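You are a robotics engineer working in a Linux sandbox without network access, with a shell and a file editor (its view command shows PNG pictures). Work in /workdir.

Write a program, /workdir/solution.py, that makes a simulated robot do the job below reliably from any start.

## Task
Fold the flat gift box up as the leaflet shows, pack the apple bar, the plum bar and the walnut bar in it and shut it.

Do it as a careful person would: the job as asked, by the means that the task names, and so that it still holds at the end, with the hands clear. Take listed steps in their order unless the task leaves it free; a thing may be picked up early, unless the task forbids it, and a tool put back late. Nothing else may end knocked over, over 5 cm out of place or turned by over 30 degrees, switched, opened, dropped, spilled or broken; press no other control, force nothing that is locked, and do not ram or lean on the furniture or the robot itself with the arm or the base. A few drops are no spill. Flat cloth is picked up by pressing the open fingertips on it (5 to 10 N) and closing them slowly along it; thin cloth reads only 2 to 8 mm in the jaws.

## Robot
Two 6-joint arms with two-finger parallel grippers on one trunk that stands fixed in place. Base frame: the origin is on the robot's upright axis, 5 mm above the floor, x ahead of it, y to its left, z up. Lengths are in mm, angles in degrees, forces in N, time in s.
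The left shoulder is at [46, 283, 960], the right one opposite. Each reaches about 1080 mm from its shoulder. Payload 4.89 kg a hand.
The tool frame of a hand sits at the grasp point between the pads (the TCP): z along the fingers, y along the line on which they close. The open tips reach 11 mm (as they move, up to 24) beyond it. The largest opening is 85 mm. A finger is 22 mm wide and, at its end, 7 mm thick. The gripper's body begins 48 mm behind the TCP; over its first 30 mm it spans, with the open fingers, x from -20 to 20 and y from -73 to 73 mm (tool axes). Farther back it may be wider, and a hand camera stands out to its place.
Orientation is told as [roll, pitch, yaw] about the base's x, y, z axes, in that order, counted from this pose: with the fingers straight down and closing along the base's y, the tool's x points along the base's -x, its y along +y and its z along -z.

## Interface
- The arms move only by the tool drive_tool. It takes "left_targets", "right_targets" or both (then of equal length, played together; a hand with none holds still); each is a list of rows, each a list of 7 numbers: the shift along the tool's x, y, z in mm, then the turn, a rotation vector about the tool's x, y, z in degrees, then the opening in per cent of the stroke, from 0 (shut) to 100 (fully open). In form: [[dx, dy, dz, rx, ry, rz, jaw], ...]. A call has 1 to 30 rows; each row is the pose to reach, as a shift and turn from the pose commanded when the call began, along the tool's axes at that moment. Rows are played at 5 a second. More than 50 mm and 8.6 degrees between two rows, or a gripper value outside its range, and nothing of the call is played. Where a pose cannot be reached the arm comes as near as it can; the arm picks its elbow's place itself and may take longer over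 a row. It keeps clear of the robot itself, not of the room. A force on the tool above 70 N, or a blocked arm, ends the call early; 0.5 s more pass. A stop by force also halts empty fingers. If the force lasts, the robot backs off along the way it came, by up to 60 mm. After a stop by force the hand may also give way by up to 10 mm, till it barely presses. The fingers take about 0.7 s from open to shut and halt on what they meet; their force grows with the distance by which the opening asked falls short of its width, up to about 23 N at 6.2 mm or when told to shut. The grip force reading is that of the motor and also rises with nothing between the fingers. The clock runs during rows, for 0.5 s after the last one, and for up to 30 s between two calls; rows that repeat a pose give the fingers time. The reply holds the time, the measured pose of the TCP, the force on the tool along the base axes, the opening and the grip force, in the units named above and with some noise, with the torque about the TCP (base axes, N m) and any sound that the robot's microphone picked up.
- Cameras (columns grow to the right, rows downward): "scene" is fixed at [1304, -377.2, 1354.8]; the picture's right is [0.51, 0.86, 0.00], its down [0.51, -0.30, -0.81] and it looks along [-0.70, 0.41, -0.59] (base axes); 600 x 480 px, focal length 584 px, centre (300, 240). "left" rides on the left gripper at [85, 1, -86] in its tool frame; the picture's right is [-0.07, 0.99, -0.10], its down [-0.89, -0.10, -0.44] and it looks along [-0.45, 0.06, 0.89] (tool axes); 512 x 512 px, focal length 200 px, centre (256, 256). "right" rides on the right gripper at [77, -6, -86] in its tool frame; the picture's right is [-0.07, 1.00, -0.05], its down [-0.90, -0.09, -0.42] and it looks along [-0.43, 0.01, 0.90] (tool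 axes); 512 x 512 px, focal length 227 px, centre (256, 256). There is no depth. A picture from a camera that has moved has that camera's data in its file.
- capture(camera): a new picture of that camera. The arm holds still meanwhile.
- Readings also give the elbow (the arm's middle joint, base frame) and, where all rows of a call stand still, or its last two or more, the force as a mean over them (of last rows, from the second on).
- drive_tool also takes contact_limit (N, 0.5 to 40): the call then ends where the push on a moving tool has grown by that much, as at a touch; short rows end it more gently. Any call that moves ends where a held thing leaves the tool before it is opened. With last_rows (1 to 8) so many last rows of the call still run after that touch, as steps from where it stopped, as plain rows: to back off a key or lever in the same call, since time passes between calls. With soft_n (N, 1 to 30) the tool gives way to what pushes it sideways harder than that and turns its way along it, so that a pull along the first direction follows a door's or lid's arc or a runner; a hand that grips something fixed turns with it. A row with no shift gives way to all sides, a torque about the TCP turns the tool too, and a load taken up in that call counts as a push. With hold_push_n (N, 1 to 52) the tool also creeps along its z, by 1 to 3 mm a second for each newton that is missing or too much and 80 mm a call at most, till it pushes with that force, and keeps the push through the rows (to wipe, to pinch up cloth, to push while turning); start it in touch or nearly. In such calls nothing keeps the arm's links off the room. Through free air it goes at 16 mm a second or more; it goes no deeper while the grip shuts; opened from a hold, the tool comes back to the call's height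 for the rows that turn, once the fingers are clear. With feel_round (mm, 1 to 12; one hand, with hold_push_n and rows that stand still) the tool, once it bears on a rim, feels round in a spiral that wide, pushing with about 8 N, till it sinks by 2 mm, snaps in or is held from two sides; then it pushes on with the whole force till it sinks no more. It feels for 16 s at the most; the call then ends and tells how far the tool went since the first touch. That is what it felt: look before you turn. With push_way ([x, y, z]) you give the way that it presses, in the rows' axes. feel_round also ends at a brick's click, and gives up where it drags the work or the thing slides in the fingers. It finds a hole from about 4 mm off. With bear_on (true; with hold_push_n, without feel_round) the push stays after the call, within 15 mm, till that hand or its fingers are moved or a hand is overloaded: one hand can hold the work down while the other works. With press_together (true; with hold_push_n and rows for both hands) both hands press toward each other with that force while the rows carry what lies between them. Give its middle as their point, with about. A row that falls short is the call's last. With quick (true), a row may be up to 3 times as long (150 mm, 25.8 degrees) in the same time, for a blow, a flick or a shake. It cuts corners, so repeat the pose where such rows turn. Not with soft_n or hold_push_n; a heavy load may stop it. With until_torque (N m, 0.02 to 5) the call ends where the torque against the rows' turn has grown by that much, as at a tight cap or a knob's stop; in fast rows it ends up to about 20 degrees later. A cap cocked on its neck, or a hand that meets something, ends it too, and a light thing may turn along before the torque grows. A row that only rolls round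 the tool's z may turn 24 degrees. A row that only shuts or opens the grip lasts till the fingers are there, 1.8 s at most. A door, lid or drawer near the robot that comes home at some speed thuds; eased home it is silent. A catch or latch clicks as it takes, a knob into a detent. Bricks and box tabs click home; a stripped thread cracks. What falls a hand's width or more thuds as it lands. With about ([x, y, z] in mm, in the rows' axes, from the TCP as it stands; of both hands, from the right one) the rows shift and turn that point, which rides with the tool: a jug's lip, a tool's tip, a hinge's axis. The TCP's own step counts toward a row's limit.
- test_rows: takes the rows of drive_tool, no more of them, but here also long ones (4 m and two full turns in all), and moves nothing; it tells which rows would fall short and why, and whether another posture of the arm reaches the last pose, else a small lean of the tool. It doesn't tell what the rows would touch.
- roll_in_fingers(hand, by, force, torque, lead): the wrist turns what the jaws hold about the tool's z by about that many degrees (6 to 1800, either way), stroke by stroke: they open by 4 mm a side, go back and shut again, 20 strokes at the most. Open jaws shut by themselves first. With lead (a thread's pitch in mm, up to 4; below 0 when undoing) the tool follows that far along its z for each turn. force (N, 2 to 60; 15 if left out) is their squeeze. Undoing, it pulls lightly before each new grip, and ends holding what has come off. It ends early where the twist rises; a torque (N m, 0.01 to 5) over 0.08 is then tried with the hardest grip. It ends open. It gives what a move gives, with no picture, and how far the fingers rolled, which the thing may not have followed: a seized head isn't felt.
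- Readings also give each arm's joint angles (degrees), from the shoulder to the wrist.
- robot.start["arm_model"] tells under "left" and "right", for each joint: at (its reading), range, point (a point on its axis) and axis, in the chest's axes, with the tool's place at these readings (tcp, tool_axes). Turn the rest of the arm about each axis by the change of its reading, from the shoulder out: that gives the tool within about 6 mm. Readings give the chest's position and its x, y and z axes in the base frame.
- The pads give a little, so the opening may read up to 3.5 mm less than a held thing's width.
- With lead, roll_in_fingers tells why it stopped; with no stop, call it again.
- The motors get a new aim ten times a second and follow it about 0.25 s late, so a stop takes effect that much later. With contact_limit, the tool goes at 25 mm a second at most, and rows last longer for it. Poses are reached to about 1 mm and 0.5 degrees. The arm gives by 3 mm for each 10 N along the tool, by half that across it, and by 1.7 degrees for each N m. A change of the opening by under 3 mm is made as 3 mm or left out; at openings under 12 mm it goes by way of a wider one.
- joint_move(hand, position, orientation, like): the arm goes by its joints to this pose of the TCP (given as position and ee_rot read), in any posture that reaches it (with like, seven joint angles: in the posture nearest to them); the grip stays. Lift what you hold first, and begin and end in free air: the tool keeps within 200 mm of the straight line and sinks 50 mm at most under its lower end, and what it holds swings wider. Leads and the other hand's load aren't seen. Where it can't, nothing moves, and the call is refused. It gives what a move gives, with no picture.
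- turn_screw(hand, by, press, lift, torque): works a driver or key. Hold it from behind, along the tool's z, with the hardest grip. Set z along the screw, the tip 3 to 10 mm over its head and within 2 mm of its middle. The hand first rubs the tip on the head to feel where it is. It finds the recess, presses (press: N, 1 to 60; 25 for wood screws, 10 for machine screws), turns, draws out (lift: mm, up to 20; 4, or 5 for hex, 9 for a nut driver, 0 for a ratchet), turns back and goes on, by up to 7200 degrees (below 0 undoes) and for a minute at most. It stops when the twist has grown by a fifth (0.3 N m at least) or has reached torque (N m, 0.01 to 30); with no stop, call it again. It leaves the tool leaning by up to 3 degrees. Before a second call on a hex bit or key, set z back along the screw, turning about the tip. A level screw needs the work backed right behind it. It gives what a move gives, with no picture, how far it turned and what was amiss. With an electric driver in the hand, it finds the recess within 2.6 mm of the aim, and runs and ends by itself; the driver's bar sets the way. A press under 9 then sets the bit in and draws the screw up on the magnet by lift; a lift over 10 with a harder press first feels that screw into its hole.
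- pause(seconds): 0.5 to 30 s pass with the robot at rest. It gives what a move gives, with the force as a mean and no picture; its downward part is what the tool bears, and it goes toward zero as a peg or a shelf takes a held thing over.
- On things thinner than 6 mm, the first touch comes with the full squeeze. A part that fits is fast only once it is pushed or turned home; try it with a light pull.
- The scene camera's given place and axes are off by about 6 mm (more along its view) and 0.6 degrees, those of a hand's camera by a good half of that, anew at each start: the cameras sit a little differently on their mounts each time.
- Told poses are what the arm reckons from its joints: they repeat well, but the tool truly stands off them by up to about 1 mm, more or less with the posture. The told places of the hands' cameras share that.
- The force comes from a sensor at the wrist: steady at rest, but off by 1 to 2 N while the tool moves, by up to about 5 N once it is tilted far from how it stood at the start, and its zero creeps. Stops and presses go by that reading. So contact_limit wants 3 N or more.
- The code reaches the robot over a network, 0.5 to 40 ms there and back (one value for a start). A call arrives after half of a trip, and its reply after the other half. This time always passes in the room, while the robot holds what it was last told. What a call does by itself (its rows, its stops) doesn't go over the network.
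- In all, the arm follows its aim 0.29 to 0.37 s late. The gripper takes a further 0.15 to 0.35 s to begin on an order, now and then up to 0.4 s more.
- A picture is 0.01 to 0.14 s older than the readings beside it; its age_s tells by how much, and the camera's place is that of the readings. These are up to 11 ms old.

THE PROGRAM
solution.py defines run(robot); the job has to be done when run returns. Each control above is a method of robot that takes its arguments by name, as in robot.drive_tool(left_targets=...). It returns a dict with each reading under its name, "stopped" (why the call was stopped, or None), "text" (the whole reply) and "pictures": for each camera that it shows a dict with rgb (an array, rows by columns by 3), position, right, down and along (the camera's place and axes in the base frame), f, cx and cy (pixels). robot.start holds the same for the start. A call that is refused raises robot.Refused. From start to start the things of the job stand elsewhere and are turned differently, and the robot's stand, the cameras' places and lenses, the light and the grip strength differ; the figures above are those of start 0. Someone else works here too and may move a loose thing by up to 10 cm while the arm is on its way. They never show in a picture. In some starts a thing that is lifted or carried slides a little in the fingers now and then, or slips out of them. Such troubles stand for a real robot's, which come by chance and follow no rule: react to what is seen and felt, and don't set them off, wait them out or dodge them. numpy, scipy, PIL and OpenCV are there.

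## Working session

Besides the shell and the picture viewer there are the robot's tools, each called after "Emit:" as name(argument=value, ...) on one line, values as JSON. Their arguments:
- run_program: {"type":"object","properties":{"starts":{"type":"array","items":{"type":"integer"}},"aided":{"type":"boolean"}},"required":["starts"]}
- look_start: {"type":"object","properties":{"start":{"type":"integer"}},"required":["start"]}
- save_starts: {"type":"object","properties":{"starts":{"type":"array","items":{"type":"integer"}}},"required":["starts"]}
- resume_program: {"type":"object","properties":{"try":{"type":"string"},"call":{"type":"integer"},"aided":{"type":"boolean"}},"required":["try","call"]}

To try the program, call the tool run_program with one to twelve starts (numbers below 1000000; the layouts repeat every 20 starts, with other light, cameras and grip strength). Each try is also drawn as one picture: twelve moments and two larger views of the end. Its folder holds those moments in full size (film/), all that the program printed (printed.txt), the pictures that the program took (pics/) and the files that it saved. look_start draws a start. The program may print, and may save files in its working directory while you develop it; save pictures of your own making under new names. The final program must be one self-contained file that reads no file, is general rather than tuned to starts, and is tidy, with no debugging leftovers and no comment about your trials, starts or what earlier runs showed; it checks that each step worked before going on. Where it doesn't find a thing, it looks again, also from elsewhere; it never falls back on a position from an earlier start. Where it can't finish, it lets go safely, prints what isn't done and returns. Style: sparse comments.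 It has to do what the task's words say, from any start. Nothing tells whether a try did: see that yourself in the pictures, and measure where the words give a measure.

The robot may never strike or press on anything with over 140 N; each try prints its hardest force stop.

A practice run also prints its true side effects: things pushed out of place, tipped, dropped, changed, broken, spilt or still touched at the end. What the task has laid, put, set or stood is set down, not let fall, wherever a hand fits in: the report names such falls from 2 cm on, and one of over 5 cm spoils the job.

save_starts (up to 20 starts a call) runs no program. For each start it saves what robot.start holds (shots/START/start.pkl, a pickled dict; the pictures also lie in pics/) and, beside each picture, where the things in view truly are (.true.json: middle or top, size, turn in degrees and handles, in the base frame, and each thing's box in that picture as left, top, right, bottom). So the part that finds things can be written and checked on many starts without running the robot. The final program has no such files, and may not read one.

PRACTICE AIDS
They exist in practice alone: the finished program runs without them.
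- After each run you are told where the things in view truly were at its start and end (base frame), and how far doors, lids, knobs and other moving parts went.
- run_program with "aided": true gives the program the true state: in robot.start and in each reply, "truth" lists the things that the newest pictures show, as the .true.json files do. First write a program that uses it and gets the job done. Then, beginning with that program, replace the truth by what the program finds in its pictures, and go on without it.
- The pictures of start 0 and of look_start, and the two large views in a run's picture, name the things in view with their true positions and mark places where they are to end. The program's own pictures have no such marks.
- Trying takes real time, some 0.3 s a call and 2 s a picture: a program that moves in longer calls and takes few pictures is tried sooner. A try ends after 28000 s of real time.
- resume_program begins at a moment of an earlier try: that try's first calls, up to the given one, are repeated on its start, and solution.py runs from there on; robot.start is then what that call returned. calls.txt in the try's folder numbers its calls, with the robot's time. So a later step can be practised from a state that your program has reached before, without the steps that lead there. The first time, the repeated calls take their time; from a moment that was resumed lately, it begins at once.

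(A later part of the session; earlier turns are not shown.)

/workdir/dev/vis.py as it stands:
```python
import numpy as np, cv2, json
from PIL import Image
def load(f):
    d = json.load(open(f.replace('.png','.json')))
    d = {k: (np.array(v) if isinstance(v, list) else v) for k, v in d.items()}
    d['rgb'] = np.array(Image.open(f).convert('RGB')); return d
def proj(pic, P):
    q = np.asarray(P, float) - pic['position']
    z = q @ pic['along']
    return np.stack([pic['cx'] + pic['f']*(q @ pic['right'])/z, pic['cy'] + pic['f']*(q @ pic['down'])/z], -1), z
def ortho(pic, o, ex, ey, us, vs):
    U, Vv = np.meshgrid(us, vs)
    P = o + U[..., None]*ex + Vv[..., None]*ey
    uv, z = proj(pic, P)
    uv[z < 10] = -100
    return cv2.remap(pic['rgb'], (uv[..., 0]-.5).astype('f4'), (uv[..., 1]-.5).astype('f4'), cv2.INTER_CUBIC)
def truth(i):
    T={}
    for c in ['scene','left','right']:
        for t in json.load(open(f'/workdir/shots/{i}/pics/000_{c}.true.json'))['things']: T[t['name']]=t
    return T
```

```bash
cd /workdir/dev && cat f_poses.py g_bench.py z_dbg.py
```

```text
# ---------------------------------------------------------------- hand poses, in the box frame

BOX = Frame((0, 0, 0), 0)


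class Crease:
    """A crease whose panel is worked with the side of the shut fingers; x points out over the flat panel."""

    def __init__(self, foot, yaw, length, camera, tilt=0.0):
        self.frame, self.length, self.camera, self.tilt = Frame(foot, yaw), length, camera, tilt

    def finger(self, out, up, tilt=0.0):
        """The fingertips' edge that faces the crease at (out, up) from its foot."""
        return self.frame.pose((out, 0, up), lean(X, tilt), self.camera, 0.0, self.camera * (-11, -7, 0))

    def beside(self, up=0.0):
        return self.finger(self.length + 4, up)

    def prying(self, angle, slack, force):
        """The aim that keeps up the push on the edge, given how far the arm gave way at the table."""
        return self.finger((self.length + slack[0]) * cos(angle) - 3 * sin(angle),
                           (self.length - 0.27 * force) * sin(angle) + slack[2] + 2 * cos(angle))

    def scooping(self, angle):
        return self.finger((self.length - 5) * cos(angle), max(2, self.length * sin(angle) - 11))

    def holding(self, angle, lag=11.0):
        """The panel held at this angle, the fingertips `lag` short of its edge."""
        tilt = np.interp(angle, [70, 140], [0, self.tilt])
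        edge = self.length * vec(cos(angle), sin(angle)) + CARD / 2 * vec(sin(angle), 1 - cos(angle))
        back = min(tilt, 90 - angle)
        return self.finger(*(edge - lag * vec(sin(back), cos(back))), tilt)


class Hand:
    """s is the sign of u on this hand's side of the box, far the sign of v away from the robot."""

    def __init__(self, name, box):
        self.name, self.far = name, 1 if box.axes[0, 1] > 0 else -1
        self.s = self.far if name == "right" else -self.far
        self.out = X * self.s

    def at(self, u, v, w, gap=0.0, tilt=0.0):
        return BOX.pose((self.s * u, v, w), lean(self.out, tilt), self.out, gap)

    def watching(self, v=0.0):
        return self.at(135, v, 95)

    def holding(self, u, v, w, gap=45.0):
        return BOX.pose((self.s * u, v, w), lean(self.out, 25), self.out, gap, (11, 0, 0))

    def side(self, v=0.0):
        return Crease((self.s * SIDE_U, v, 0), 90 - 90 * self.s, WALL, X, 20)

    def inner(self, u=0.0):
        return Crease((self.s * u, -END_V - WALL, 0), -90, INNER_LENGTH, X * self.far)

    def wing(self, v=0.0):
        return Crease((self.s * WING_U, 230 + v, 0), 90 - 90 * self.s, RIM, X, 10)

    def flap(self, u=0.0):
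        return Crease((self.s * (15 + u), FLAP_V, 0), 90, RIM, -X * self.far)

    def at_ear(self, end, angle, w=26.0):
        along, normal = vec(-self.s * sin(angle), end * cos(angle), 0), vec(self.s * cos(angle), end * sin(angle), 0)
        clear = CARD / 2 + 11 * abs(normal[0]) + 9 * abs(normal[1])
        crease = vec(self.s * (SIDE_U + 0.105 * w), end * EAR_V, w)
        return BOX.pose(crease + along * 42 + normal * clear, lean(self.out, 6), self.out)

    def at_front(self, out, up, gap=0.0, tilt=0.0, u=24.0):
        """The outer pad's lower edge at (out, up) from the front crease."""
        return BOX.pose((self.s * u, -END_V - out, up + 1), lean(-Y, tilt) - self.out * 0.2, self.out,
                        gap, (0, self.s * gap / 2, 0))

    def round_side(self, angle, w, gap):
        """Astride the side wall while the tray is tipped up by this angle about the back wall's crease."""
        hinge, spin = vec(0, END_V, CARD / 2), turn(X, -angle)
        return BOX.pose(hinge + spin @ (vec(self.s * SIDE_U, -5, w) - hinge), spin @ lean(-Y, 44 + 6 * self.far),
                        -Y * self.far, gap)

    def on_rim(self, w):
        return BOX.pose((self.s * 45, -EAR_V, w), lean(self.out * 0.4 - Y, 35), self.out)

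    def off_rim(self):
        return [between(moved(self.on_rim(80), self.out * 40), self.at(135, -EAR_V, 85), t) for t in (0, 0.5, 1)]

    def round_flap(self, angle, w, gap, slack=0.0):
        """Astride the standing flap while the lid and back wall are lifted by this angle."""
        hinge, spin = vec(0, END_V, CARD / 2), turn(X, angle)
        return BOX.pose(hinge + spin @ (vec(self.s * 35, FLAP_V + slack, w) - hinge), spin @ -UP, self.out, gap)

    def behind_lid(self, angle):
        return Crease((self.s * 25, END_V, 0), 90, WALL + LID_LENGTH, -X * self.far).holding(angle, 20)

    def behind_back(self, out, up):
        return Crease((self.s * 25, END_V + CARD / 2, 0), 90, WALL, -X * self.far).finger(out, up)

    def over_wing(self, ajar, u, spread=1.0):
        """One finger on the lid that stands so far ajar, the other beside its wing, u from the middle."""
        gap, skew = 50 * spread, 27 * spread
        along, normal = vec(0, -cos(ajar), sin(ajar)), vec(0, sin(ajar), cos(ajar))
        across = self.out * cos(skew) - normal * sin(skew)
        corner = vec(self.s * u, END_V, CARD / 2 + WALL) + along * 132 + normal * (CARD / 2 - gap * sin(skew))
        way = self.s * self.far
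        return BOX.pose(corner, across * across[2] - UP, np.cross(across, UP) * way, gap, (11 * self.far, -way * gap / 2, 0))

    def over_flap(self, ajar, beyond):
        """One finger on the lid, the other before its flap, so far beyond the flap's crease."""
        gap, skew = 52, 25
        along, normal = vec(0, -cos(ajar), sin(ajar)), vec(0, sin(ajar), cos(ajar))
        corner = (vec(self.s * 30, END_V, CARD / 2 + WALL) + along * (LID_LENGTH + beyond)
                  + normal * (CARD / 2 - gap * sin(skew)))
        return BOX.pose(corner, lean(-Y, skew - ajar) - self.out * 0.15, self.out, gap, (11, self.s * gap / 2, 0))


def tray_pairs(lead, aid):
    """The far-flung poses of the work on the tray, as the two hands take them together."""
    def alone(hand):
        return [hand.side().beside(), *[hand.at_ear(end, angle) for end in (1, -1) for angle in (-42, 20)]]

    front = [lead.inner().beside(), lead.inner().beside(70), lead.at_front(124, 4), lead.at_front(75, 88, 50, 28),
             lead.at_front(85, 80, 70, 42), lead.at_front(45, 32, 70, 42)]
    return ([(pose, aid.holding(25, 0, 0)) for pose in alone(lead)] + [(lead.holding(25, 0, 0), pose) for pose in alone(aid)]
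            + [(pose, aid.holding(35, 36, 0)) for pose in front] + [(lead.at_front(1, 19), aid.holding(58, -EAR_V, WALL))])


def lid_pairs(lead, aid):
    pinned = [lead.round_side(0, 80, 0), *[lead.round_side(angle, 28, 0) for angle in (0, 25, 90)],
              lead.wing().beside(), lead.flap().beside()]
    rear = [lead.flap().beside(75), lead.round_flap(55, 18, 0), lead.behind_lid(8), lead.behind_lid(90)]
    return [(lead.holding(25, 200, 0), aid.wing().beside()), (lead.holding(25, 200, 0), aid.wing().holding(140)),
            *[(pose, aid.holding(25, 200, 0)) for pose in pinned],
            *[(pose, aid.on_rim(w)) for pose, w in zip(rear, (80, WALL, WALL, WALL))],
            *[(lead.over_wing(58, 105), pose) for pose in aid.off_rim()], (lead.watching(), aid.watching()),
            (lead.over_wing(58, 105), aid.over_wing(68, 150)), (lead.over_wing(18, 86), aid.over_wing(18, 86)),
            (lead.over_wing(18, 86), aid.over_flap(18, 25)), (lead.behind_back(0, 30), aid.over_flap(18, -6)),
            (lead.behind_back(0, 30), aid.over_flap(0, 25))]


# ---------------------------------------------------------------- the workplace

TABLE_GUESS = Frame((650, -50, 740), 0)
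DOWNWARD = np.diag([-1.0, 1.0, -1.0])
LOOKOUTS = [((620, 120), (600, -240)), ((760, 200), (760, -120)), ((450, 60), (450, -300))]
PARKS = {"left": (430, 400), "right": (430, -480)}
HIGH = 1090.0


def apart(one, other):
    return np.linalg.norm(one.origin - other.origin) + 2 * abs(wrap(one.yaw - other.yaw))


class Bench:
    """Knows where things are, and takes the hands there."""

    def __init__(self, robot):
        self.arms, self.eyes = Arms(robot), Eyes(robot)
        self.views = [self.eyes.view(*item) for item in robot.start["pictures"].items()]
        self.box, self.folds, self.bars, self.table_corners = TABLE_GUESS, {}, {}, []
        self.leaflet = self.table = self.hands = None

    def other(self, hand):
        return self.hands[hand is self.hands[0]]

    def strain(self, name, pos, rot, room=30):
        """How near poses come to the end of the reach or to the leaflet; 0 is comfortable."""
        arm = posture(name, pos, rot)
        gaps = (leaflet_gap(self.leaflet, arm.balls) - arm.radii).min(-1)
        return (lack(arm.spare, 35) + 20 * lack(arm.spare, 8) + lack(gaps, room) + 20 * lack(gaps, room / 2)).sum(-1)

    def crowding(self, poses, but=None):
        """How near the fingers come to the bars on the table."""
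        points = np.vstack([finger_points(p) for p in poses])
        return sum(20 * lack(bar_gap(bar, points).min(), 6) for name, bar in self.bars.items() if name != but)

    def route(self, name, goal, over):
        """A way to a pose with the fingertips at least so high, clear of the leaflet and the wrist's stop."""
        idle = next(posture(h, *aim[:2]) for h, aim in self.arms.aim.items() if h != name)
        routes, lowest = [], self.box.origin[2] + over + tip_reach(0)
        ends = [raised(pose, lowest) for pose in (self.arms.aim[name], goal)]
        times = np.linspace(0, 1, 25)
        ramp = np.interp(times, [0, 1 / 6, 5 / 6, 1], [0, 1, 1, 0])
        for rise, profile, twist in product(sweep(0, HIGH + 50 - lowest, 65), (ramp, np.ones(25)), (0, 360, -360)):
            path = [raised(between(*ends, t, twist), lowest + rise * share) for t, share in zip(times, profile)]
            arm = posture(name, *stacked(path))
            cost = (self.strain(name, *stacked(path), 55) + lack(arms_gap(arm, idle), 15).sum() + 5 * rise
                    + 2 * abs(twist) + 1e7 * (np.abs(np.diff(arm.roll)).max() > 180))
            routes.append((cost, [ends[0], *(path[::4] if rise or twist else ends), goal]))
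        return min(routes, key=lambda r: r[0])[1]

    def fly(self, name, goal, over=80):
        self.arms.go(name, *self.route(name, goal, over))

    def travel(self, hand, goal, over=80):
        self.fly(hand.name, self.box.place(goal), over)

    def go(self, hand, *poses, step=40.0):
        self.arms.go(hand.name, *map(self.box.place, poses), step=step)

    def attempt(self, hand, *poses, step=40.0):
        return self.arms.drive({hand.name: [self.box.place(p) for p in poses]}, step)

    def go_both(self, poses_of, step=20.0):
        if not self.arms.drive({h.name: [self.box.place(p) for p in poses_of(h)] for h in self.hands}, step):
            raise Failed("the hands were held up")

    def park(self, name):
        goal = Pose(vec(*PARKS[name], HIGH), DOWNWARD, 0.0)
        if np.linalg.norm(self.arms.aim[name].pos - goal.pos) > 20:
            self.fly(name, goal, 90)

    def look(self, *cameras):
        self.views = [self.eyes.view(c) for c in cameras or ("left", "right", "scene")]
        return self.views

    def look_around(self):
        """Yields the newest pictures, and then new ones from other places."""
        yield self.views
        for spots in LOOKOUTS:
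            for name in PARKS:
                self.park(name)
            for name, spot in zip(PARKS, spots):
                self.fly(name, Pose(vec(*spot, HIGH), DOWNWARD, FULL_GAP))
            yield self.look()

    def map_table(self):
        """Add the newest pictures to self.table, which tells how far points lie inside the table's edge."""
        self.table_corners += list(self.eyes.bare_table(self.views, self.box))
        grid = Grid(self.box.origin, 700, 5)
        inside = grid.depth(grid.cover([np.array(self.table_corners)])) + 20
        self.table = lambda points: grid.read(inside, points)

    def find_blank(self):
        flat = folded({})
        for views in self.look_around():
            box = self.eyes.search(views, flat, TABLE_GUESS, 600, 180)
            box = self.eyes.fit(views, box, flat, (25, 12, 5), height_doubt=10, calibrate=True)
            if self.eyes.agreement(views, box, flat) > 0.55:
                self.eyes.learn_tones(views, box)
                self.box, self.hands = box, [Hand(name, box) for name in PARKS]
                self.leaflet = self.eyes.find_leaflet(views, box)
                self.map_table()
                if self.leaflet:
                    return
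        if not self.hands:
            raise Failed("the flat box is not to be seen")

    def survey(self):
        """Find the blank, the table's height and how the cameras sit."""
        flat, eyes = folded({}), self.eyes
        for _ in range(3):
            self.find_blank()
            sets = []
            for u, v, w, swing in ((115, 20, 200, 70), (105, 0, 110, 0), (85, -50, 55, 25)):
                for hand in sorted(self.hands, key=lambda h: h.s * self.box.local(self.arms.aim[h.name].pos)[0]):
                    camera = hand.out * cos(swing) - Y * hand.far * sin(swing)
                    self.travel(hand, BOX.pose((hand.s * u, hand.far * v, w), -UP, camera), 0)
                sets.append(self.look("left", "right"))
            height = self.feel_table()
            sets.append(self.look())
            views = sum(sets, [])
            box = eyes.fit(views, Frame((*self.box.origin[:2], height), self.box.yaw), flat, (12, 6, 3), calibrate=True)
            if min(eyes.agreement(pictures, box, flat) for pictures in sets) > 0.55:
                self.box = box
                eyes.learn_tones(views, box)
                for name in BAR_HUES:
                    self.spot_bar(name, views)
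                return
        raise Failed("the flat box could not be measured")

    def feel_table(self):
        hand = min(self.hands, key=lambda h: self.strain(h.name, *stacked([self.box.place(h.at(50, 0, 0))])))
        self.travel(self.other(hand), self.other(hand).watching())
        self.travel(hand, hand.at(50, 0, CARD + 12), 40)
        if self.arms.press(hand.name, -UP, 8, 30) < 4:
            raise Failed("the table is not where it was seen")
        height = self.arms.tip(hand.name)[2] - CARD
        self.travel(hand, hand.watching())
        return height

    def seek(self, views):
        slabs, eyes = folded(self.folds), self.eyes
        starts = self.box, eyes.search(views, slabs, self.box, 450, 42)
        found = [eyes.fit(views, start, slabs, (25, 12, 5, 3)) for start in starts]
        shares = [eyes.agreement(views, box, slabs) - 0.2 * (apart(box, self.box) > 18) for box in found]
        return found[np.argmax(shares)] if max(shares) > 0.27 else None

    def seek_around(self):
        stands = dict(self.arms.aim)
        for box in filter(None, map(self.seek, self.look_around())):
            for name in PARKS:
                self.park(name)
            for name, pose in stands.items():
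                self.fly(name, pose)
            return box
        raise Failed("the box is lost from sight")

    def track(self, *cameras, held=False):
        """Measure the box anew; gives how far it has moved."""
        slabs, before = folded(self.folds), self.box
        box = self.eyes.fit(self.look(*cameras), before, slabs, (9, 4))
        if self.eyes.agreement(self.views, box, slabs) < 0.5:
            box = self.seek(self.look()) or (before if held else self.seek_around())
        self.box = box
        return apart(box, before)

    def shows(self, panel, otherwise):
        """Whether the newest pictures show a panel, against the table, where it would be with other crease angles."""
        slabs, seen, card = folded(self.folds), 3, 0
        points = face_points(folded({**self.folds, **otherwise})[panel])
        for view in self.views:
            eye = self.box.local(view.eye)
            behind = self.box.world(eye + (points - eye) * eye[2] / (eye[2] - points[:, 2:]))
            telling = ~strikes(slabs, eye, points - eye) & (self.table(behind) > 25)
            seen += self.eyes.share([view], self.box.world(points), lambda *_: True) @ telling
            card += self.eyes.share([view], self.box.world(points), is_card) @ telling
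        self.shown = card, seen
        return card > seen / 2

    def spot_bar(self, name, views, middle=None, half=560):
        def allowed(points):
            x, y, _ = np.moveaxis(self.leaflet.local(points), -1, 0) if self.leaflet else -Y
            return (self.table(points) > 15) & ((y < 0) | (np.abs(x) > LEAFLET_HALF + 1.5 * y))

        middle = self.box.origin if middle is None else middle
        bar = self.eyes.find_bar(views, name, self.box, folded(self.folds), middle, half, allowed)
        if bar:
            self.bars[name] = bar
        return bar

    def best_place(self, pairs_of, shifts, turns, rests):
        """Where the box should lie for some work, and which hand should lead it."""
        self.map_table()
        rim, frames, efforts = rim_points(folded(self.folds), 25), [self.box], [0]
        for shift, angle in product(shifts, turns):
            way = [Frame(self.box.origin + t * shift, self.box.yaw + t * angle) for t in (0.25, 0.5, 0.75, 1)]
            swept = np.array([frame.world(rim) for frame in way])
            if self.table(way[-1].world(rests)).min() > 0 and leaflet_gap(self.leaflet, swept).min() > 25:
                frames.append(way[-1])
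                efforts.append(200 + np.linalg.norm(shift) + 2 * abs(angle)
                               + sum(3 * lack(bar_gap(bar, swept).min(-1), 5).sum() for bar in self.bars.values()))
        origins, axes = np.array([f.origin for f in frames]), np.array([f.axes for f in frames])
        costs = vec(efforts, efforts)
        for cost, lead in zip(costs, self.hands):
            arms, hands = [], (lead, self.other(lead))
            for hand, (pos, rot) in zip(hands, map(stacked, zip(*pairs_of(*hands)))):
                pos, rot = origins[:, None] + pos @ axes.transpose(0, 2, 1), axes[:, None] @ rot
                cost += self.strain(hand.name, pos, rot)
                cost += sum(lack(bar_gap(bar, pos + rot[..., 2] * 15), 22).sum(-1) for bar in self.bars.values())
                arms.append(posture(hand.name, pos, rot))
            cost += 5 * lack(arms_gap(*arms), 15).sum(-1)
        lead, place = np.unravel_index(costs.argmin(), costs.shape)
        return frames[place], self.hands[lead]

    def way_to(self, place, pose):
        """A pose carried along with the box on its way to a place."""
        shift, angle = place.origin - self.box.origin, wrap(place.yaw - self.box.yaw)
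        return [Frame(self.box.origin + t * shift, self.box.yaw + t * angle).place(pose) for t in np.linspace(0, 1, 9)]

    def easiest(self, poses_of):
        return min(self.hands, key=lambda hand: self.strain(hand.name, *stacked(poses_of(hand))))


# ---- dev only
import pickle, sys
SHORT = {'right side':'RS','left side':'LS','right front ear':'RFE','left front ear':'LFE','right back ear':'RBE','left back ear':'LBE','front wall':'FW','wall top':'WT','inner wall':'IW','back wall':'BW','lid':'LID','lid flap':'FLAP','right lid wing':'RW','left lid wing':'LW'}
def f1(v): return '('+','.join(f'{x:.1f}' for x in v)+')'
def log(*a):
    with open('log.txt','a') as f: print(*a, file=f)
def true_box(T):
    T = {t['name'].replace('flat gift box','').strip(): t for t in T}
    ref = {'right side':(81.5,0),'left side':(-81.5,0),'front wall':(0,-86.6),'back wall':(0,86.6)}
    A = [(0,0)]+[ref[n] for n in ref if n in T]; Bp = [T['']['centre'][:2]]+[T[n]['pivot'][:2] for n in ref if n in T]
    ys = [T['']['yaw']]
    A, Bp = np.array(A,float), np.array(Bp,float)
    a, b = A-A.mean(0), Bp-Bp.mean(0)
    yaw = T['']['yaw']
    if len(A) > 2: yaw += wrap(np.degrees(np.arctan2((a[:,0]*b[:,1]-a[:,1]*b[:,0]).sum(), (a*b).sum()))-yaw)*.6
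    o = Bp.mean(0)-turn(UP,yaw)[:2,:2]@A.mean(0)
    z = (T['']['centre'][2]+sum(T['']['foot_top_z']))/3-1.5
    return Frame((*o,z), yaw)
class Spy:
    def __init__(s, robot, n=0):
        s.r, s.start, s.Refused, s.n = robot, robot.start, robot.Refused, n
        s.job = None; s.seen = {}; s.truth = robot.start.get('truth')
    def __getattr__(s, name):
        def call(**kw):
            r = getattr(s.r, name)(**kw); s.n += 1
            fr = sys._getframe(1)
            while fr.f_back and (type(fr.f_locals.get('self')).__name__ != 'Job' or fr.f_code.co_name in ('go','fly','travel','go_both','attempt','look','<listcomp>')) and fr.f_code.co_name not in ('run','main'): fr = fr.f_back
            line = f"{s.n} {fr.f_code.co_name}"
            B = s.job.box if s.job and s.job.box else Frame((0,0,0),0)
            if name == 'capture': line += ' cap '+kw['camera']
            if name == 'test_rows':
                log(line, r['text'][:200]); return r
            if 'left_position' in r and name != 'capture':
                line += f" {r['time_s']:.0f}s"
                for h in ('left','right'):
                    if h+'_targets' in kw or name != 'drive_tool':
                        R = Rotation.from_euler('xyz', r[h+'_ee_rot'], degrees=True).as_matrix() @ np.diag([-1.,1,-1])
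                        g = r[h+'_finger_gap']
                        line += f" {h[0]}{f1(B.local(vec(*r[h+'_position'])+R[:,2]*tip_reach(g)))} F{f1(vec(*r[h+'_wrist_force'])@B.axes)}" + (f" g{g:.0f}" if g > 1 else '')
            if r.get('truth'):
                s.truth = r['truth']; line += ' |'
                for t in r['truth']:
                    n = t['name'].replace('flat gift box','').strip()
                    if n in ('', 'leaflet') or n.endswith(' bar'):
                        c = B.local(t['centre']); k = 'LEAF' if n == 'leaflet' else n[:1] or 'B'
                        v = vec(*c, wrap(t['yaw']-B.yaw), t['tilt']); txt = f"{k}({c[0]:.0f},{c[1]:.0f},{c[2]:.0f},{v[3]:.0f}d"+(f",tilt{t['tilt']}" if t['tilt'] else '')+')'
                        if n: v = vec(*t['centre'], t['yaw'], t['tilt']); s.seen.setdefault(k, v)
                    elif 'now' in t: k = SHORT[n]; v = vec(t['now']); txt = f"{k}={t['now']:.0f}"
                    else: continue
                    if np.abs(v-s.seen.get(k, 0)).max() > (.9 if len(v) == 1 else 1.3): s.seen[k] = v; line += ' '+txt
            extra = [l[:160] for l in r['text'].split('\n') if not l.startswith(('left_','right_','time_s','chest','left joints','right joints'))] if name != 'capture' else []
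            log(line, *extra)
            return r
        return call

def spy_on(cls, name, fmt):
    f = getattr(cls, name)
    def g(self, *a, **k):
        r = f(self, *a, **k); log('  ', name, fmt(self, r, *a)); return r
    setattr(cls, name, g)
def box_err(j):
    T = j.arms.robot.truth
    if not T or not any(t['name']=='flat gift box' for t in T): return ''
    t = true_box(T); return 'err'+f1([*j.box.local(t.origin), wrap(t.yaw-j.box.yaw)]).replace('.',"'")
def bar_err(j, r, name):
    if not r: return name+' None'
    t = [t for t in j.arms.robot.truth or [] if t['name']==name+' bar']
    return f"{name} {r.length:.0f}x{r.width:.0f} "+(f1([*r.frame.local(t[0]['centre'])[:2], wrap(t[0]['yaw']-r.frame.yaw,180)]) if t else '')
spy_on(Eyes, 'agreement', lambda s, r, *a: f'{r:.2f}')
spy_on(Bench, 'shows', lambda s, r, *a: f'{a[0]} {s.shown[0]:.0f}/{s.shown[1]:.0f}')
spy_on(Bench, 'track', lambda s, r, *a: f'{r:.1f} '+box_err(s))
spy_on(Bench, 'survey', lambda s, r, *a: box_err(s)+str({k: v.round(1).tolist() for k, v in s.eyes.errors.items()}))
spy_on(Bench, 'spot_bar', lambda s, r, n, *a: bar_err(s, r, n))
spy_on(Bench, 'best_place', lambda s, r, *a: f"{f1(r[0].origin-s.box.origin)} {r[0].yaw-s.box.yaw:.0f} {r[1].name}")
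def dump(j):
    F = lambda f: f and (f.origin.tolist(), f.yaw); L = lambda d: {k: v.tolist() for k, v in d.items()}
    return dict(box=F(j.box), leaflet=F(j.leaflet), folds=j.folds, bars={k: (F(b.frame), b.length, b.width, b.whole) for k, b in j.bars.items()}, packed=list(j.packed), corners=np.round(j.table_corners).tolist(), width=j.bar_width,
                errors=L(j.eyes.errors), card=L(j.eyes.card), table=L(j.eyes.table), lead=j.lead and j.lead.name, aim={h: (a.pos.tolist(), a.rot.tolist(), float(a.gap)) for h, a in j.arms.aim.items()})
def restore(j, d):
    A = lambda d: {k: np.array(v) for k, v in d.items()}
    j.box, j.leaflet, j.folds, j.packed, j.bar_width = Frame(*d['box']), Frame(*d['leaflet']), d['folds'], dict.fromkeys(d['packed']), d['width']
    j.bars = {k: Bar(Frame(*b[0]), *b[1:]) for k, b in d['bars'].items()}
    j.eyes.errors, j.eyes.card, j.eyes.table = A(d['errors']), A(d['card']), A(d['table'])
    j.hands = [Hand(n, j.box) for n in PARKS]; j.lead = j.hands[d['lead'] == 'right']; j.aid = j.other(j.lead)
    j.arms.aim = {h: Pose(np.array(a[0]), np.array(a[1]), a[2]) for h, a in d['aim'].items()}
    j.table_corners = d.get('corners', []); j.look(); j.map_table()
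RESUME, LAST = None, 99
def run(robot):
    spy = Spy(robot, RESUME[1] if RESUME else 0)
    if RESUME: robot.start.setdefault('pictures', {})
    job = spy.job = Job(spy)
    if RESUME: restore(job, RESUME[2])
    try:
        for k, (what, step) in enumerate(job.steps()):
            if (RESUME and k < RESUME[0]) or k > LAST: continue
            log('STEP', k, spy.n, what)
            with open('states.txt', 'a') as f: print(repr((k, spy.n, dump(job))), file=f)
            step()
        log('DONE')
    except (Failed, robot.Refused) as e: log('FAILED', e); print('FAILED', e)
    job.stand_clear(); job.look('scene', 'right')
    log('END', ' '.join(f'{k}={v[0]:.0f}' for k, v in spy.seen.items() if len(v) == 1))
```

```bash
cd /workdir/dev && cat c_vision.py; cat sub.py mock.py; cat sm st
```

```text
# ---------------------------------------------------------------- vision

WARM, GREEN, LIGHT = range(3)
BAR_LENGTH, BAR_WIDTH, BAR_HEIGHT = 101.0, 34.5, 17.0
BAR_HUES = {"apple": (32, 95), "plum": (-135, -70), "walnut": (-18, 22)}
Bar = namedtuple("Bar", "frame length width whole")


def is_card(warm, green, *_):
    return (np.abs(warm) < 0.16) & (np.abs(green) < 0.12)


def is_table(warm, green, light, table):
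    return (np.abs(warm / table[WARM] - 1.05) < 0.25) & (np.abs(green - table[GREEN]) < 0.1) & (light < table[LIGHT] + 0.25)


def is_paper(warm, green, light, table):
    return (np.abs(warm / table[WARM] - 0.5) < 0.3) & (np.abs(green) < 0.13) & (light > table[LIGHT] / 3)


def is_pale(warm, green, light, table):
    return (warm < table[WARM] / 3) & (light > table[LIGHT] + 0.3)


class View:
    """A picture as warmth, greenness and lightness, with the camera that took it."""

    def __init__(self, camera, picture, error):
        self.camera = camera
        red, green, blue = np.moveaxis(np.log(cv2.GaussianBlur(np.float32(picture["rgb"]), (0, 0), 0.7) + 8), 2, 0)
        self.tones = np.dstack([red - blue, green - (red + blue) / 2, (red + green + blue) / 3])
        self.focal, self.middle = picture["f"], vec(picture["cx"], picture["cy"])
        self.told = vec(*picture["position"]), np.column_stack([picture[k] for k in ("right", "down", "along")])
        self.correct(error)

    def correct(self, error):
        eye, axes = self.told
        self.eye = eye + axes @ error[:3]
        self.axes = axes @ Rotation.from_rotvec(error[3:], degrees=True).as_matrix()

    def project(self, points):
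        p = (points - self.eye) @ self.axes
        return np.where(p[..., 2:] > 20, self.middle + self.focal * p[..., :2] / np.maximum(p[..., 2:], 20), -1e4)

    def rays(self, pixels):
        return (pixels - self.middle) / self.focal @ self.axes[:, :2].T + self.axes[:, 2]

    def sample(self, pixels):
        """Tones at these pixels; NaN outside the picture."""
        grid = np.float32(pixels - 0.5).reshape(len(pixels), -1, 2)
        tones = cv2.remap(self.tones, grid, None, cv2.INTER_LINEAR, borderValue=(np.nan,) * 3)
        return tones.reshape(*pixels.shape[:-1], 3)

    def at(self, points):
        return self.sample(self.project(points))


class Grid:
    """A level square of cells, rows along x and columns along y."""

    def __init__(self, middle, half, step):
        self.corner, self.step = vec(*middle) - (half, half, 0), step
        self.points = self.corner + np.moveaxis(np.mgrid[0:2 * half + 0.1:step, 0:2 * half + 0.1:step, 0:1], 0, -1)[:, :, 0]

    def cells(self, points):
        return np.clip(np.rint((points - self.corner)[..., :2] / self.step), 0, len(self.points) - 1).astype(np.int32)

    def read(self, image, points):
        cells = self.cells(points)
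        return image[cells[..., 0], cells[..., 1]]

    def cover(self, polygons):
        mask = np.zeros(self.points.shape[:2], np.uint8)
        for polygon in polygons:
            cv2.fillConvexPoly(mask, cv2.convexHull(self.cells(polygon)[:, ::-1].copy()), 1)
        return mask > 0

    def depth(self, mask):
        """Distance from the mask's border, positive inside."""
        inside, outside = (cv2.distanceTransform(np.uint8(m), cv2.DIST_L2, 5) for m in (mask, ~mask))
        return np.clip(inside - outside, -250, 250) * self.step

    def match(self, images, half, stencils, yaws):
        """The frame at which stencils(grid, frame) gather the most of the images, and how much."""
        patch, best = Grid((0, 0, 0), half, self.step), (None, -np.inf)
        for yaw in yaws:
            scores = sum(cv2.filter2D(np.float32(image), -1, np.float32(stencil), borderType=cv2.BORDER_CONSTANT)
                         for image, stencil in zip(images, stencils(patch, Frame((0, 0, 0), yaw))))
            if scores.max() > best[1]:
                best = Frame(self.points.reshape(-1, 3)[scores.argmax()], yaw), scores.max()
        return best


def rectangle(x0, x1, y0, y1, z=0.0):
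    return np.array([(x0, y0, z), (x1, y0, z), (x1, y1, z), (x0, y1, z)])


def contrast(inside, outside):
    return inside / inside.sum() - outside / outside.sum()


def blend(layers):
    """Mean of the layers where they are known, else zero."""
    layers = np.array(layers, float)
    return np.nansum(layers, 0) / np.maximum(np.isfinite(layers).sum(0), 1)


def outline_marks(view, box, slabs, reach):
    """Points on the box's silhouette, their outward normals in the picture, and where the picture has the edge."""
    points, ahead = [], []
    for slab in slabs.values():
        flat, ways = along_outline(slab.outline, 7)
        for w in (0, CARD) if slab.sure else ():
            points.append(on_slab(slab, flat, w))
            ahead.append(on_slab(slab, flat + ways, w))
    points, ahead = np.vstack(points), np.vstack(ahead)
    pixels = view.project(box.world(points))
    normals = (view.project(box.world(ahead)) - pixels)[:, ::-1] * (1, -1)
    normals /= np.linalg.norm(normals, axis=1, keepdims=True) + 1e-9
    probes = pixels[:, None] + normals[:, None] * vec(-6, -3, -0.15, 0.15, 3, 6)[:, None]
    card = strikes(slabs, box.local(view.eye), view.rays(probes) @ box.axes)
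    sense = card[:, :3].sum(1) - card[:, 3:].sum(1)
    keep = np.abs(sense) == 3
    points, pixels, normals = points[keep], pixels[keep], (normals * sense[:, None] / 3)[keep]
    if not keep.any():
        return points, normals, pixels

    steps = np.arange(-40, 40.1, 0.5)
    tones = view.sample(pixels[:, None] + normals[:, None] * steps[:, None])
    kernel = np.float32([[0, 0, 1, 1, 1, 1, 0.6] + [0] * 8]) / 4.6
    inner, outer = cv2.filter2D(tones, -1, kernel), cv2.filter2D(tones, -1, kernel[:, ::-1].copy())
    bright = np.nanpercentile(np.r_[inner[:, len(steps) // 2, LIGHT], 0], 80)
    lit = (inner[..., LIGHT] > bright - 0.6) & (outer[..., LIGHT] > bright - 0.7)
    span = np.maximum(reach * view.focal / np.linalg.norm(box.world(points) - view.eye, axis=1), 2.5)[:, None]
    drop = np.where(lit & (np.abs(steps) <= span), (inner - outer)[..., WARM], 0)
    peak = (drop * (1 - 0.25 * np.abs(steps) / span)).argmax(1)
    height = drop[np.arange(len(drop)), peak, None]
    weight = np.maximum(drop - 0.6 * height, 0) * (np.abs(steps - steps[peak, None]) < 3) + 1e-12
    offset = np.where(height[:, 0] > 0.14, weight @ steps / weight.sum(1), np.nan)
    seen = lit[:, len(steps) // 2]
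    return points[seen], normals[seen], (pixels + normals * offset[:, None])[seen]


def misses(view, box, marks):
    points, normals, edges = marks
    return ((view.project(box.world(points)) - edges) * normals).sum(1)


class Eyes:
    def __init__(self, robot):
        self.robot = robot
        self.errors = {camera: np.zeros(6) for camera in ("scene", "left", "right")}
        self.card, self.table = {}, {}

    def view(self, camera, picture=None):
        picture = picture or self.robot.capture(camera=camera)["pictures"][camera]
        return View(camera, picture, self.errors[camera])

    def search(self, views, slabs, near, half, swing):
        """The box's rough place near a frame on the table, from its outline against the cooler table."""
        grid, layers = Grid(near.origin, half, 5), []
        for view in views:
            tones = view.at(grid.points)
            warm = np.where(tones[..., LIGHT] > np.percentile(view.tones[..., LIGHT], 75) - 0.6, tones[..., WARM], np.nan)
            warm -= np.nanpercentile(np.r_[warm.ravel(), 0], 15)
            layers.append(np.interp(warm, [0, 0.35, 0.65, 0.9], [-1, 1, 1, -1]))

        def stencils(patch, frame):
            inside = patch.cover(frame.world(on_slab(s, s.outline)) for s in slabs.values())
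            return [contrast(inside, ~inside & (patch.depth(inside) > -22))]

        return grid.match([blend(layers)], 380, stencils, near.yaw + np.arange(-swing, swing, 3))[0]

    def fit(self, views, box, slabs, reaches, height_doubt=0.01, calibrate=False):
        """Lay the box's silhouette on the pictures' edges; if asked, also find how the cameras sit."""
        cameras = sorted({v.camera for v in views}) if calibrate else []
        doubts = np.concatenate([(30, 30, height_doubt, 10)] + [
            vec(3, 3, 4, 0.35, 0.35, 0.35) * (2 if c == "scene" else 1) for c in cameras])
        state = np.concatenate([np.zeros(4)] + [self.errors[c] for c in cameras])

        def apply(x):
            self.errors.update(zip(cameras, x[4:].reshape(-1, 6).copy()))
            for view in views:
                view.correct(self.errors[view.camera])
            return Frame(box.origin + x[:3], box.yaw + x[3])

        def residuals(x, marks, scale):
            frame = apply(x)
            miss = np.nan_to_num(np.concatenate([misses(v, frame, m) for v, m in zip(views, marks)]))
            return np.r_[np.sign(miss) * np.sqrt(np.log1p((miss / scale) ** 2)), x / doubts]

        for reach in reaches:
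            frame = apply(state)
            marks = [outline_marks(v, frame, slabs, reach) for v in views]
            state = least_squares(residuals, state, x_scale=doubts, args=(marks, max(1, reach / 4)), max_nfev=15).x
        return apply(state)

    def agreement(self, views, box, slabs):
        """The share of the silhouette that the pictures bear out, in the direction where it is least."""
        shares = np.zeros((2, 2))
        for view in views:
            marks = outline_marks(view, box, slabs, 4)
            miss = np.nan_to_num(misses(view, box, marks), nan=99)
            pixels = view.project(box.world(marks[0]))
            for share, way in zip(shares, (X, Y)):
                slope = np.abs(((view.project(box.world(marks[0] + way)) - pixels) * marks[1]).sum(1))
                share += slope @ (np.abs(miss) < 2), slope.sum()
        return (shares[:, 0] / (shares[:, 1] + 2)).min()

    def learn_tones(self, views, box):
        """Note the tones of the flat card and of the table in each camera: colours are judged against them."""
        grid = Grid(box.origin, 400, 5)
        depth = grid.depth(grid.cover(box.world(on_slab(s, s.outline)) for s in folded({}).values()))
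        for camera in {v.camera for v in views}:
            card, table = (np.vstack([v.at(grid.points[where]) for v in views if v.camera == camera])
                           for where in (depth > 8, (depth < -10) & (depth > -70)))
            card, table = (tones[np.isfinite(tones[:, WARM])] for tones in (card, table))
            if len(card) > 400:
                card = np.median(card[card[:, WARM] > np.percentile(card[:, WARM], 80) - 0.1], 0)
                table = table[(table[:, LIGHT] > card[LIGHT] - 0.75) & (table[:, WARM] < card[WARM] - 0.2)]
                if len(table) > 100:
                    table = table[table[:, WARM] < np.percentile(table[:, WARM], 15) + 0.08]
                    self.card[camera], self.table[camera] = card, np.median(table, 0) - card

    def share(self, views, points, test):
        """In what share of the views that see each point its tones, less the card's, pass the test."""
        votes = [np.full(points.shape[:-1], np.nan)]
        for view in views:
            if view.camera in self.card:
                tones = np.moveaxis(view.at(points) - self.card[view.camera], -1, 0)
                votes.append(np.where(tones[LIGHT] > -0.8, test(*tones, self.table[view.camera]), np.nan))
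        return blend(votes)

    def bare_table(self, views, box):
        """The corners of what the views show of the table round the box."""
        grid = Grid(box.origin, 700, 5)
        bare = grid.depth(self.share(views, grid.points, is_table) > 0.6) > 8
        _, parts = cv2.connectedComponents(np.uint8(bare), connectivity=4)
        near = parts[grid.cover([box.world(rectangle(-170, 170, -220, 370))]) & bare]
        points = np.vstack([grid.points[np.isin(parts, np.flatnonzero(np.bincount(near) > 30))], box.origin])
        return points[cv2.convexHull(np.float32(points[:, :2]), returnPoints=False).ravel()]

    def find_leaflet(self, views, box):
        """The middle of the leaflet's foot, y toward its back; None if there is none."""
        grid = Grid(box.origin, 700, 5)
        paper = self.share(views, grid.points, is_paper) - self.share(views, grid.points, is_table)

        def stencils(patch, frame):
            def strip(half, y0, y1):
                return patch.cover([frame.world(rectangle(-half, half, y0, y1))])

            foot = strip(LEAFLET_HALF, 3, 20)
            return [2 * contrast(foot, strip(LEAFLET_HALF, -25, -3))
                    + contrast(foot & ~strip(LEAFLET_HALF - 50, 0, 25), strip(LEAFLET_HALF + 50, 3, 20) & ~foot)]

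        def likeness(found):
            frame, score = found
            face = frame.world(np.mgrid[-200:201:8, 0.03:1:0.03].reshape(2, -1).T @ [X, LEAFLET_SLOPE])
            facing = [view for view in views if frame.local(view.eye) @ np.cross(X, LEAFLET_SLOPE) > 0]
            blank, printed = (self.share(facing, face, test).mean() for test in (is_paper, is_card))
            return score + 3 * min(blank / 0.6, printed / 0.15, 1)

        best = max((grid.match([paper], 270, stencils, range(yaw, yaw + 20, 2)) for yaw in range(0, 360, 20)), key=likeness)
        return best[0] if likeness(best) > 5.5 else None

    def bar_maps(self, views, name, box, slabs, grid):
        """Where the views show a bar's colour, where a label or glare, and where the table or the box."""
        def tinted(warm, green, light, table):
            tint = warm - table[WARM] / 2 + 1j * (green + 0.02)
            return (np.abs(tint) > 0.13) & (np.digitize(np.angle(tint, deg=True), BAR_HUES[name]) == 1)

        def shadow(view, slab):
            rays = box.world(on_slab(slab, slab.outline)) - view.eye
            return view.eye + rays * (grid.corner[2] - view.eye[2]) / rays[:, 2:]

        coloured, pale, ground, seen = maps = np.zeros((4, *grid.points.shape[:2]))
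        for view in views:
            on_box = grid.depth(grid.cover(shadow(view, slab) for slab in slabs.values())) > -7
            card = self.share([view], grid.points, lambda warm, green, *_: (warm < 0.2) & (np.abs(green) < 0.12)) * on_box
            coloured += self.share([view], grid.points, tinted) * (1 - card)
            pale += self.share([view], grid.points, is_pale)
            ground += np.maximum(self.share([view], grid.points, is_table), card)
            seen += self.share([view], grid.points, lambda *_: True)
        return maps[:3] / np.maximum(seen, 1)

    def find_bar(self, views, name, box, slabs, middle, half, allowed):
        """The bar of this name within so many mm of a point on the table, or None."""
        def stencils(patch, frame):
            along, across, _ = np.moveaxis(np.abs(frame.local(patch.points)), -1, 0)
            body, label = (along < BAR_LENGTH / 2 - 2) & (across < BAR_WIDTH / 2 - 2), (along < 20) & (across < 9)
            around = (along < 75) & (across < 42) & ((along > 62) | (across > 28))
            return contrast(body & (along > 28), around) - label / label.sum() / 2, contrast(around, body) / 2

        grid = Grid(middle + UP * BAR_HEIGHT, half, 3)
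        coloured, _, ground = self.bar_maps(views, name, box, slabs, grid)
        frame, score = grid.match([coloured * allowed(grid.points), ground], 90, stencils, range(0, 180, 6))
        if score < 0.7:
            return None
        grid = Grid(frame.origin, 80, 1)
        coloured, pale, _ = self.bar_maps(views, name, box, slabs, grid)
        mask = (coloured + pale > 0.45) & allowed(grid.points) & grid.cover([frame.world(rectangle(-66, 66, -27, 27))])
        count, parts = cv2.connectedComponents(cv2.morphologyEx(np.uint8(mask), cv2.MORPH_OPEN, np.ones((5, 5), np.uint8)))
        mask = np.isin(parts, [i for i in range(1, count) if coloured[parts == i].sum() > 100])
        if not mask.any():
            return None
        centre, sides, yaw = cv2.minAreaRect(np.float32(grid.points[mask][:, :2]))
        if abs(max(sides) - BAR_LENGTH) > 16 or abs(min(sides) - BAR_WIDTH) > 10:
            return Bar(Frame((*frame.origin[:2], middle[2]), frame.yaw), BAR_LENGTH, BAR_WIDTH, False)
        return Bar(Frame((*centre, middle[2]), yaw + 90 * (sides[0] < sides[1])), max(sides), min(sides), True)


def sub(f,a,b):
    f='/workdir/dev/'+f; s=open(f).read(); assert s.count(a)==1,(f,a,s.count(a)); open(f,'w').write(s.replace(a,b))
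def span(f,a,b,new):
    f='/workdir/dev/'+f; s=open(f).read(); i=s.index(a); j=s.index(b,i+1) if b else len(s); open(f,'w').write(s[:i]+new+s[j:])
import sys, pickle, time; sys.path.insert(0,'/workdir/dev')
from vis import truth
for f in ('a_core','b_blank','c_vision','d_reach','e_motion','f_poses','g_bench','h_job'): exec(compile(open(f'/workdir/dev/{f}.py').read(),f,'exec'))
cv2.setNumThreads(1)
def one(i):
    T=truth(i); b=T['flat gift box']; z=b['foot_top_z'][0]; L=T['leaflet']; Lf=Frame((*L['centre'][:2],z),L['yaw']).sub((0,-96,0))
    class R: start=pickle.load(open(f'/workdir/shots/{i}/start.pkl','rb')); Refused=KeyError
    j=Job(R); A=j.arms; W={}; tm=[0]; j.find_blank()
    bars={n:Bar(Frame((*T[n+' bar']['centre'][:2],z),T[n+' bar']['yaw']),*T[n+' bar']['size'][:2],True) for n in BAR_HUES}
    def play(chunk,options):
        fr=sys._getframe(1)
        while fr.f_code.co_filename not in('h_job','g_bench') or fr.f_code.co_name in('go','fly','travel','go_both'): fr=fr.f_back
        n=len(next(iter(chunk.values()))); tm[0]+=n*.2+.5
        P={h:posture(h,*stacked(chunk.get(h,[A.aim[h]]*n))) for h in A.aim}
        def note(k,v,lim):
            if v<lim: k=fr.f_code.co_name+':'+k; W[k]=min(W.get(k,1e9),round(float(v)))
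        for h in chunk:
            note(h[0]+'R',P[h].spare.min(),8); note(h[0]+'roll',170-np.abs(P[h].roll).max(),0); note(h[0]+'L',(leaflet_gap(Lf,P[h].balls)-P[h].radii).min(),18); A.aim[h]=chunk[h][-1]
            if len(sys.argv)>1 and P[h].spare.min()<0: print(i,fr.f_back.f_code.co_name,fr.f_lineno,h,'R row',P[h].spare.argmin(),n,j.box.local(chunk[h][P[h].spare.argmin()].pos).round())
            g=leaflet_gap(Lf,P[h].balls)-P[h].radii
            if len(sys.argv)>1 and g.min()<5: r,k=np.unravel_index(g.argmin(),g.shape); print(i,fr.f_code.co_name,fr.f_lineno,h,'row',r,n,'ball',k,g.min().round(),j.box.local(chunk[h][r].pos).round(),Lf.local(P[h].balls[r,k]).round())
        g=arms_gap(P['left'],P['right'])
        if len(sys.argv)>1 and g.min()<3: print(i,fr.f_code.co_name,fr.f_lineno,'A row',g.argmin(),n,g.min().round(),[(h,j.box.local(c[g.argmin()].pos).round()) for h,c in chunk.items()])
        note('A',arms_gap(P['left'],P['right']).min(),3)
        A.heard+='click click'; return True
    A.reply['stopped']=None; A.play=play; A.wait=lambda s:tm.__setitem__(0,tm[0]+s); A.force=lambda h:np.random.randn(3)*30; A.tip=lambda h:A.aim[h].pos+A.aim[h].rot[:,2]*24
    A.press=lambda h,w,f,*a:(tm.__setitem__(0,tm[0]+2),f)[1]; A.measured=lambda h:A.aim[h]._replace(gap=34)
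    j.find_blank=lambda:None; j.map_table=lambda:None; j.look=lambda *a:[]; j.track=lambda *a,**k:0
    E=j.eyes; E.fit=lambda *a,**k:Frame((*b['centre'][:2],z),b['yaw']); E.agreement=lambda *a:1; j.shows=lambda *a:0
    def spot(n,*a):
        j.bars[n]=bars[n]._replace(frame=j.box.sub((0,j.slot(len(j.packed))[1],0))) if sys._getframe(1).f_code.co_name=='pack' else bars[n]
        return j.bars[n]
    j.spot_bar=spot; G=[]; tk=j.take
    j.take=lambda g,*a:(G.append(f'{g.hand.name[0]}{g.tilt}/{g.point}'),tk(g,*a))[1]
    bp=j.best_place
    def best(*a):
        t0=time.process_time(); f,l=bp(*a); G.append('%.0fs'%(time.process_time()-t0)); G.append('(%.0f %.0f %.0f %s)'%(*(f.origin-j.box.origin)[:2],f.yaw-j.box.yaw,l.name[0]))
        if a[0] is lid_pairs:
            S=folded(j.folds); rim=rim_points(S,5); tray=rim[rim[:,2]>20]
            sw=np.vstack([Frame(j.box.origin+t*(f.origin-j.box.origin),j.box.yaw+t*(f.yaw-j.box.yaw)).world(rim) for t in np.linspace(0,1,9)])
            G.append('tray%.0f swept%.0f wing%.0f'%(min(bar_gap(b,f.world(tray)*(1,1,0)+UP*z).min() for b in bars.values()),min(bar_gap(b,sw).min() for b in bars.values()),
              min(max(min(bar_gap(b,finger_points(f.place(h.wing(v).beside()))).min() for b in bars.values()) for v in (-30,-15,0,15,30)) for h in j.hands)))
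        return f,l
    j.best_place=best
    for _,s in j.steps(): s()
    j.stand_clear()
    pass
    return f'{i} '+' '.join(G)+' '+' '.join(f'{k}={v}' for k,v in W.items())
from multiprocessing import Pool
with Pool(2) as p: print('\n'.join(p.map(one,list(map(int,sys.argv[1:])) or range(20))))
#!/bin/bash
# sm [run number]: one summary per start
cd /workdir; date +%T; n=${1:-$(ls runs | tail -1 | cut -c1-3)}
for d in runs/${n}_*; do echo "${d#runs/} $(grep -h STEP $d/log.txt | tail -1 | cut -c1-10) $(grep -h 'FAILED\|^END\|DONE' $d/log.txt | tr '\n' ' ') short:$(grep -c 'out of reach' $d/log.txt)"; done
#!/bin/bash
# st RUNDIR STEP [lines] : the log of a step
cd /workdir; sed -n "/^STEP $2 /,\$p" runs/$1/log.txt | grep -v ' cap [a-z]* |*$\|lift_off\| park ' | head -${3:-40} | sed 's/; the commanded pose is now the measured one//; s/\.[0-9]\([,)]\)/\1/g; s/stops so far[^N]*N//' | cut -c1-${4:-190}
```

```bash
cd /workdir && dev/st 045_start31 3 60 220; cat /tmp/a.py
```

```text
STEP 3 134 locking the front wall
135 hold 203s l(-134,35,95) F(-0,0,0) |
136 hold 205s r(25,35,79) F(1,1,0) g20 |
   agreement 0.95
   track 0.9 err(-0'6,2'0,0'7,0'1)
139 hold 207s r(25,35,10) F(1,0,1) g20 |
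140 hold 209s r(25,36,7) F(-0,-5,31) g21 |
141 hold 210s r(25,36,7) F(-0,-6,42) g22 |
   agreement 0.93
   track 0.3 err(-0'6,2'0,0'7,0'1)
144 pry 215s l(1,-200,40) F(-1,-0,-0) |
145 approach 216s l(0,-201,2) F(-0,-0,0) |
146 approach 217s l(0,-201,0) F(-0,0,4) |
147 pry 219s l(0,-195,0) F(-1,-14,4) | B(-1,3,2,0d)
148 pry 220s l(1,-194,0) F(-2,-16,4) |
149 pry 225s l(1,-164,45) F(-1,-6,6) | B(1,7,2,0d) IW=46 WT=20
150 pry 226s l(0,-209,52) F(-0,0,0) | IW=20 WT=6
   agreement 0.86
   track 4.7 err(0'1,2'1,0'7,0'1)
154 bend_front 230s l(-23,-210,31) F(0,-0,-0) | B(0,2,2,0d)
155 bend_front 232s l(-23,-136,69) F(-0,-2,-0) | IW=40 WT=18 FW=37
156 bend_front 236s l(-23,-75,77) F(1,-1,3) | IW=41 RS=89 LFE=89 FW=79 RFE=89 LS=89
157 bend_front 239s l(-23,-59,48) F(1,0,6) | IW=44 WT=70 FW=88
158 bend_front 243s l(-23,-59,47) F(1,0,5) r(26,34,6) F(2,0,39) g23 | IW=42 WT=74
159 bend_front 244s l(-23,-146,100) F(-0,-0,0) | IW=23 WT=39 RFE=86 FW=48 LFE=86
   agreement 0.86
   track 1.2 err(0'4,2'4,0'7,0'3)
   shows inner 0/282
163 clamp_front 247s l(-23,-107,58) F(-1,-1,1) g71 |
164 clamp_front 249s l(-23,-62,70) F(-2,-3,1) g71 | LFE=89 FW=86 RFE=89
165 clamp_front 255s l(-23,-71,60) F(-1,-2,2) g44 | FW=87
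166 clamp_front 259s l(-22,-72,38) F(-1,-1,2) g32 | WT=75 IW=36 FW=90 stopped in row 14 (left hand): the held thing left the tool
167 clamp_front 260s l(-23,-74,37) F(0,-1,4) g33 r(26,34,6) F(1,2,39) g22 | WT=79 FW=88
168 clamp_front 262s l(-23,-78,31) F(1,9,19) g17 | WT=96 IW=64 LS=90
169 let_go 264s r(24,29,75) F(1,1,1) g28 |
170 fold_front 267s r(47,-83,63) F(1,1,0) |
171 fold_front 267s r(47,-84,60) F(1,1,1) |
172 fold_front 268s r(47,-83,57) F(1,1,1) |
173 fold_front 269s r(47,-83,55) F(1,1,3) |
174 fold_front 270s r(47,-83,55) F(1,0,6) |
175 fold_front 271s r(47,-83,54) F(-0,-1,21) |
176 fold_front 272s r(47,-83,54) F(-1,-4,34) |
177 fold_front 273s r(47,-83,54) F(-2,-6,46) |
178 fold_front 274s r(47,-83,54) F(-2,-9,62) |
179 fold_front 275s l(-23,-79,31) F(2,8,18) g17 |
180 fold_front 276s r(47,-83,54) F(1,-2,60) |
181 fold_front 279s l(-23,-79,32) F(0,1,1) g30 | IW=46
182 fold_front 281s l(-23,-80,31) F(0,1,1) g30 r(47,-83,54) F(0,-2,60) | IW=48 FW=89
183 fold_front 282s r(45,-86,84) F(1,1,0) | B(0,-1,2,1d) WT=93 FW=88
184 fold_front 284s l(-24,-85,79) F(-0,-0,-1) g31 | B(-3,-9,25,-0d,tilt8) WT=74 IW=45 FW=79 BW=3 LID=3
FAILED the tabs did not click home
END LS=90 LFE=87 LBE=93 RS=89 RFE=87 RBE=93 IW=36 WT=57 FW=51 BW=-0 LID=0
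import sys; sys.path.insert(0,'/workdir/dev')
from off import *
import glob
for r,k in [(d.split('/')[-1],9) for d in sorted(glob.glob('/workdir/runs/045_*'))]+[(d.split('/')[-1],8) for d in sorted(glob.glob('/workdir/runs/039_*'))]:
    try: d,E,B=state(r,k)
    except IndexError: continue
    H={n:Hand(n,B) for n in PARKS}; lead=H[d['lead']]; aid=[h for h in H.values() if h is not lead][0]
    q=posture(aid.name,*B.place(aid.on_rim(52))[:2]); o=r+' '+lead.name[0]
    for a in (9,25,40,47,55,65,75,90):
        p=posture(lead.name,*B.place(lead.behind_lid(a))[:2])
        g=np.linalg.norm(p.balls[:,None]-q.balls[None],axis=-1)-p.radii[:,None]-q.radii[None]
        o+=' %d:%.0f'%(a,g.min())+('(%d,%d)'%np.unravel_index(g.argmin(),g.shape) if g.min()<30 else '')
    print(o)
```

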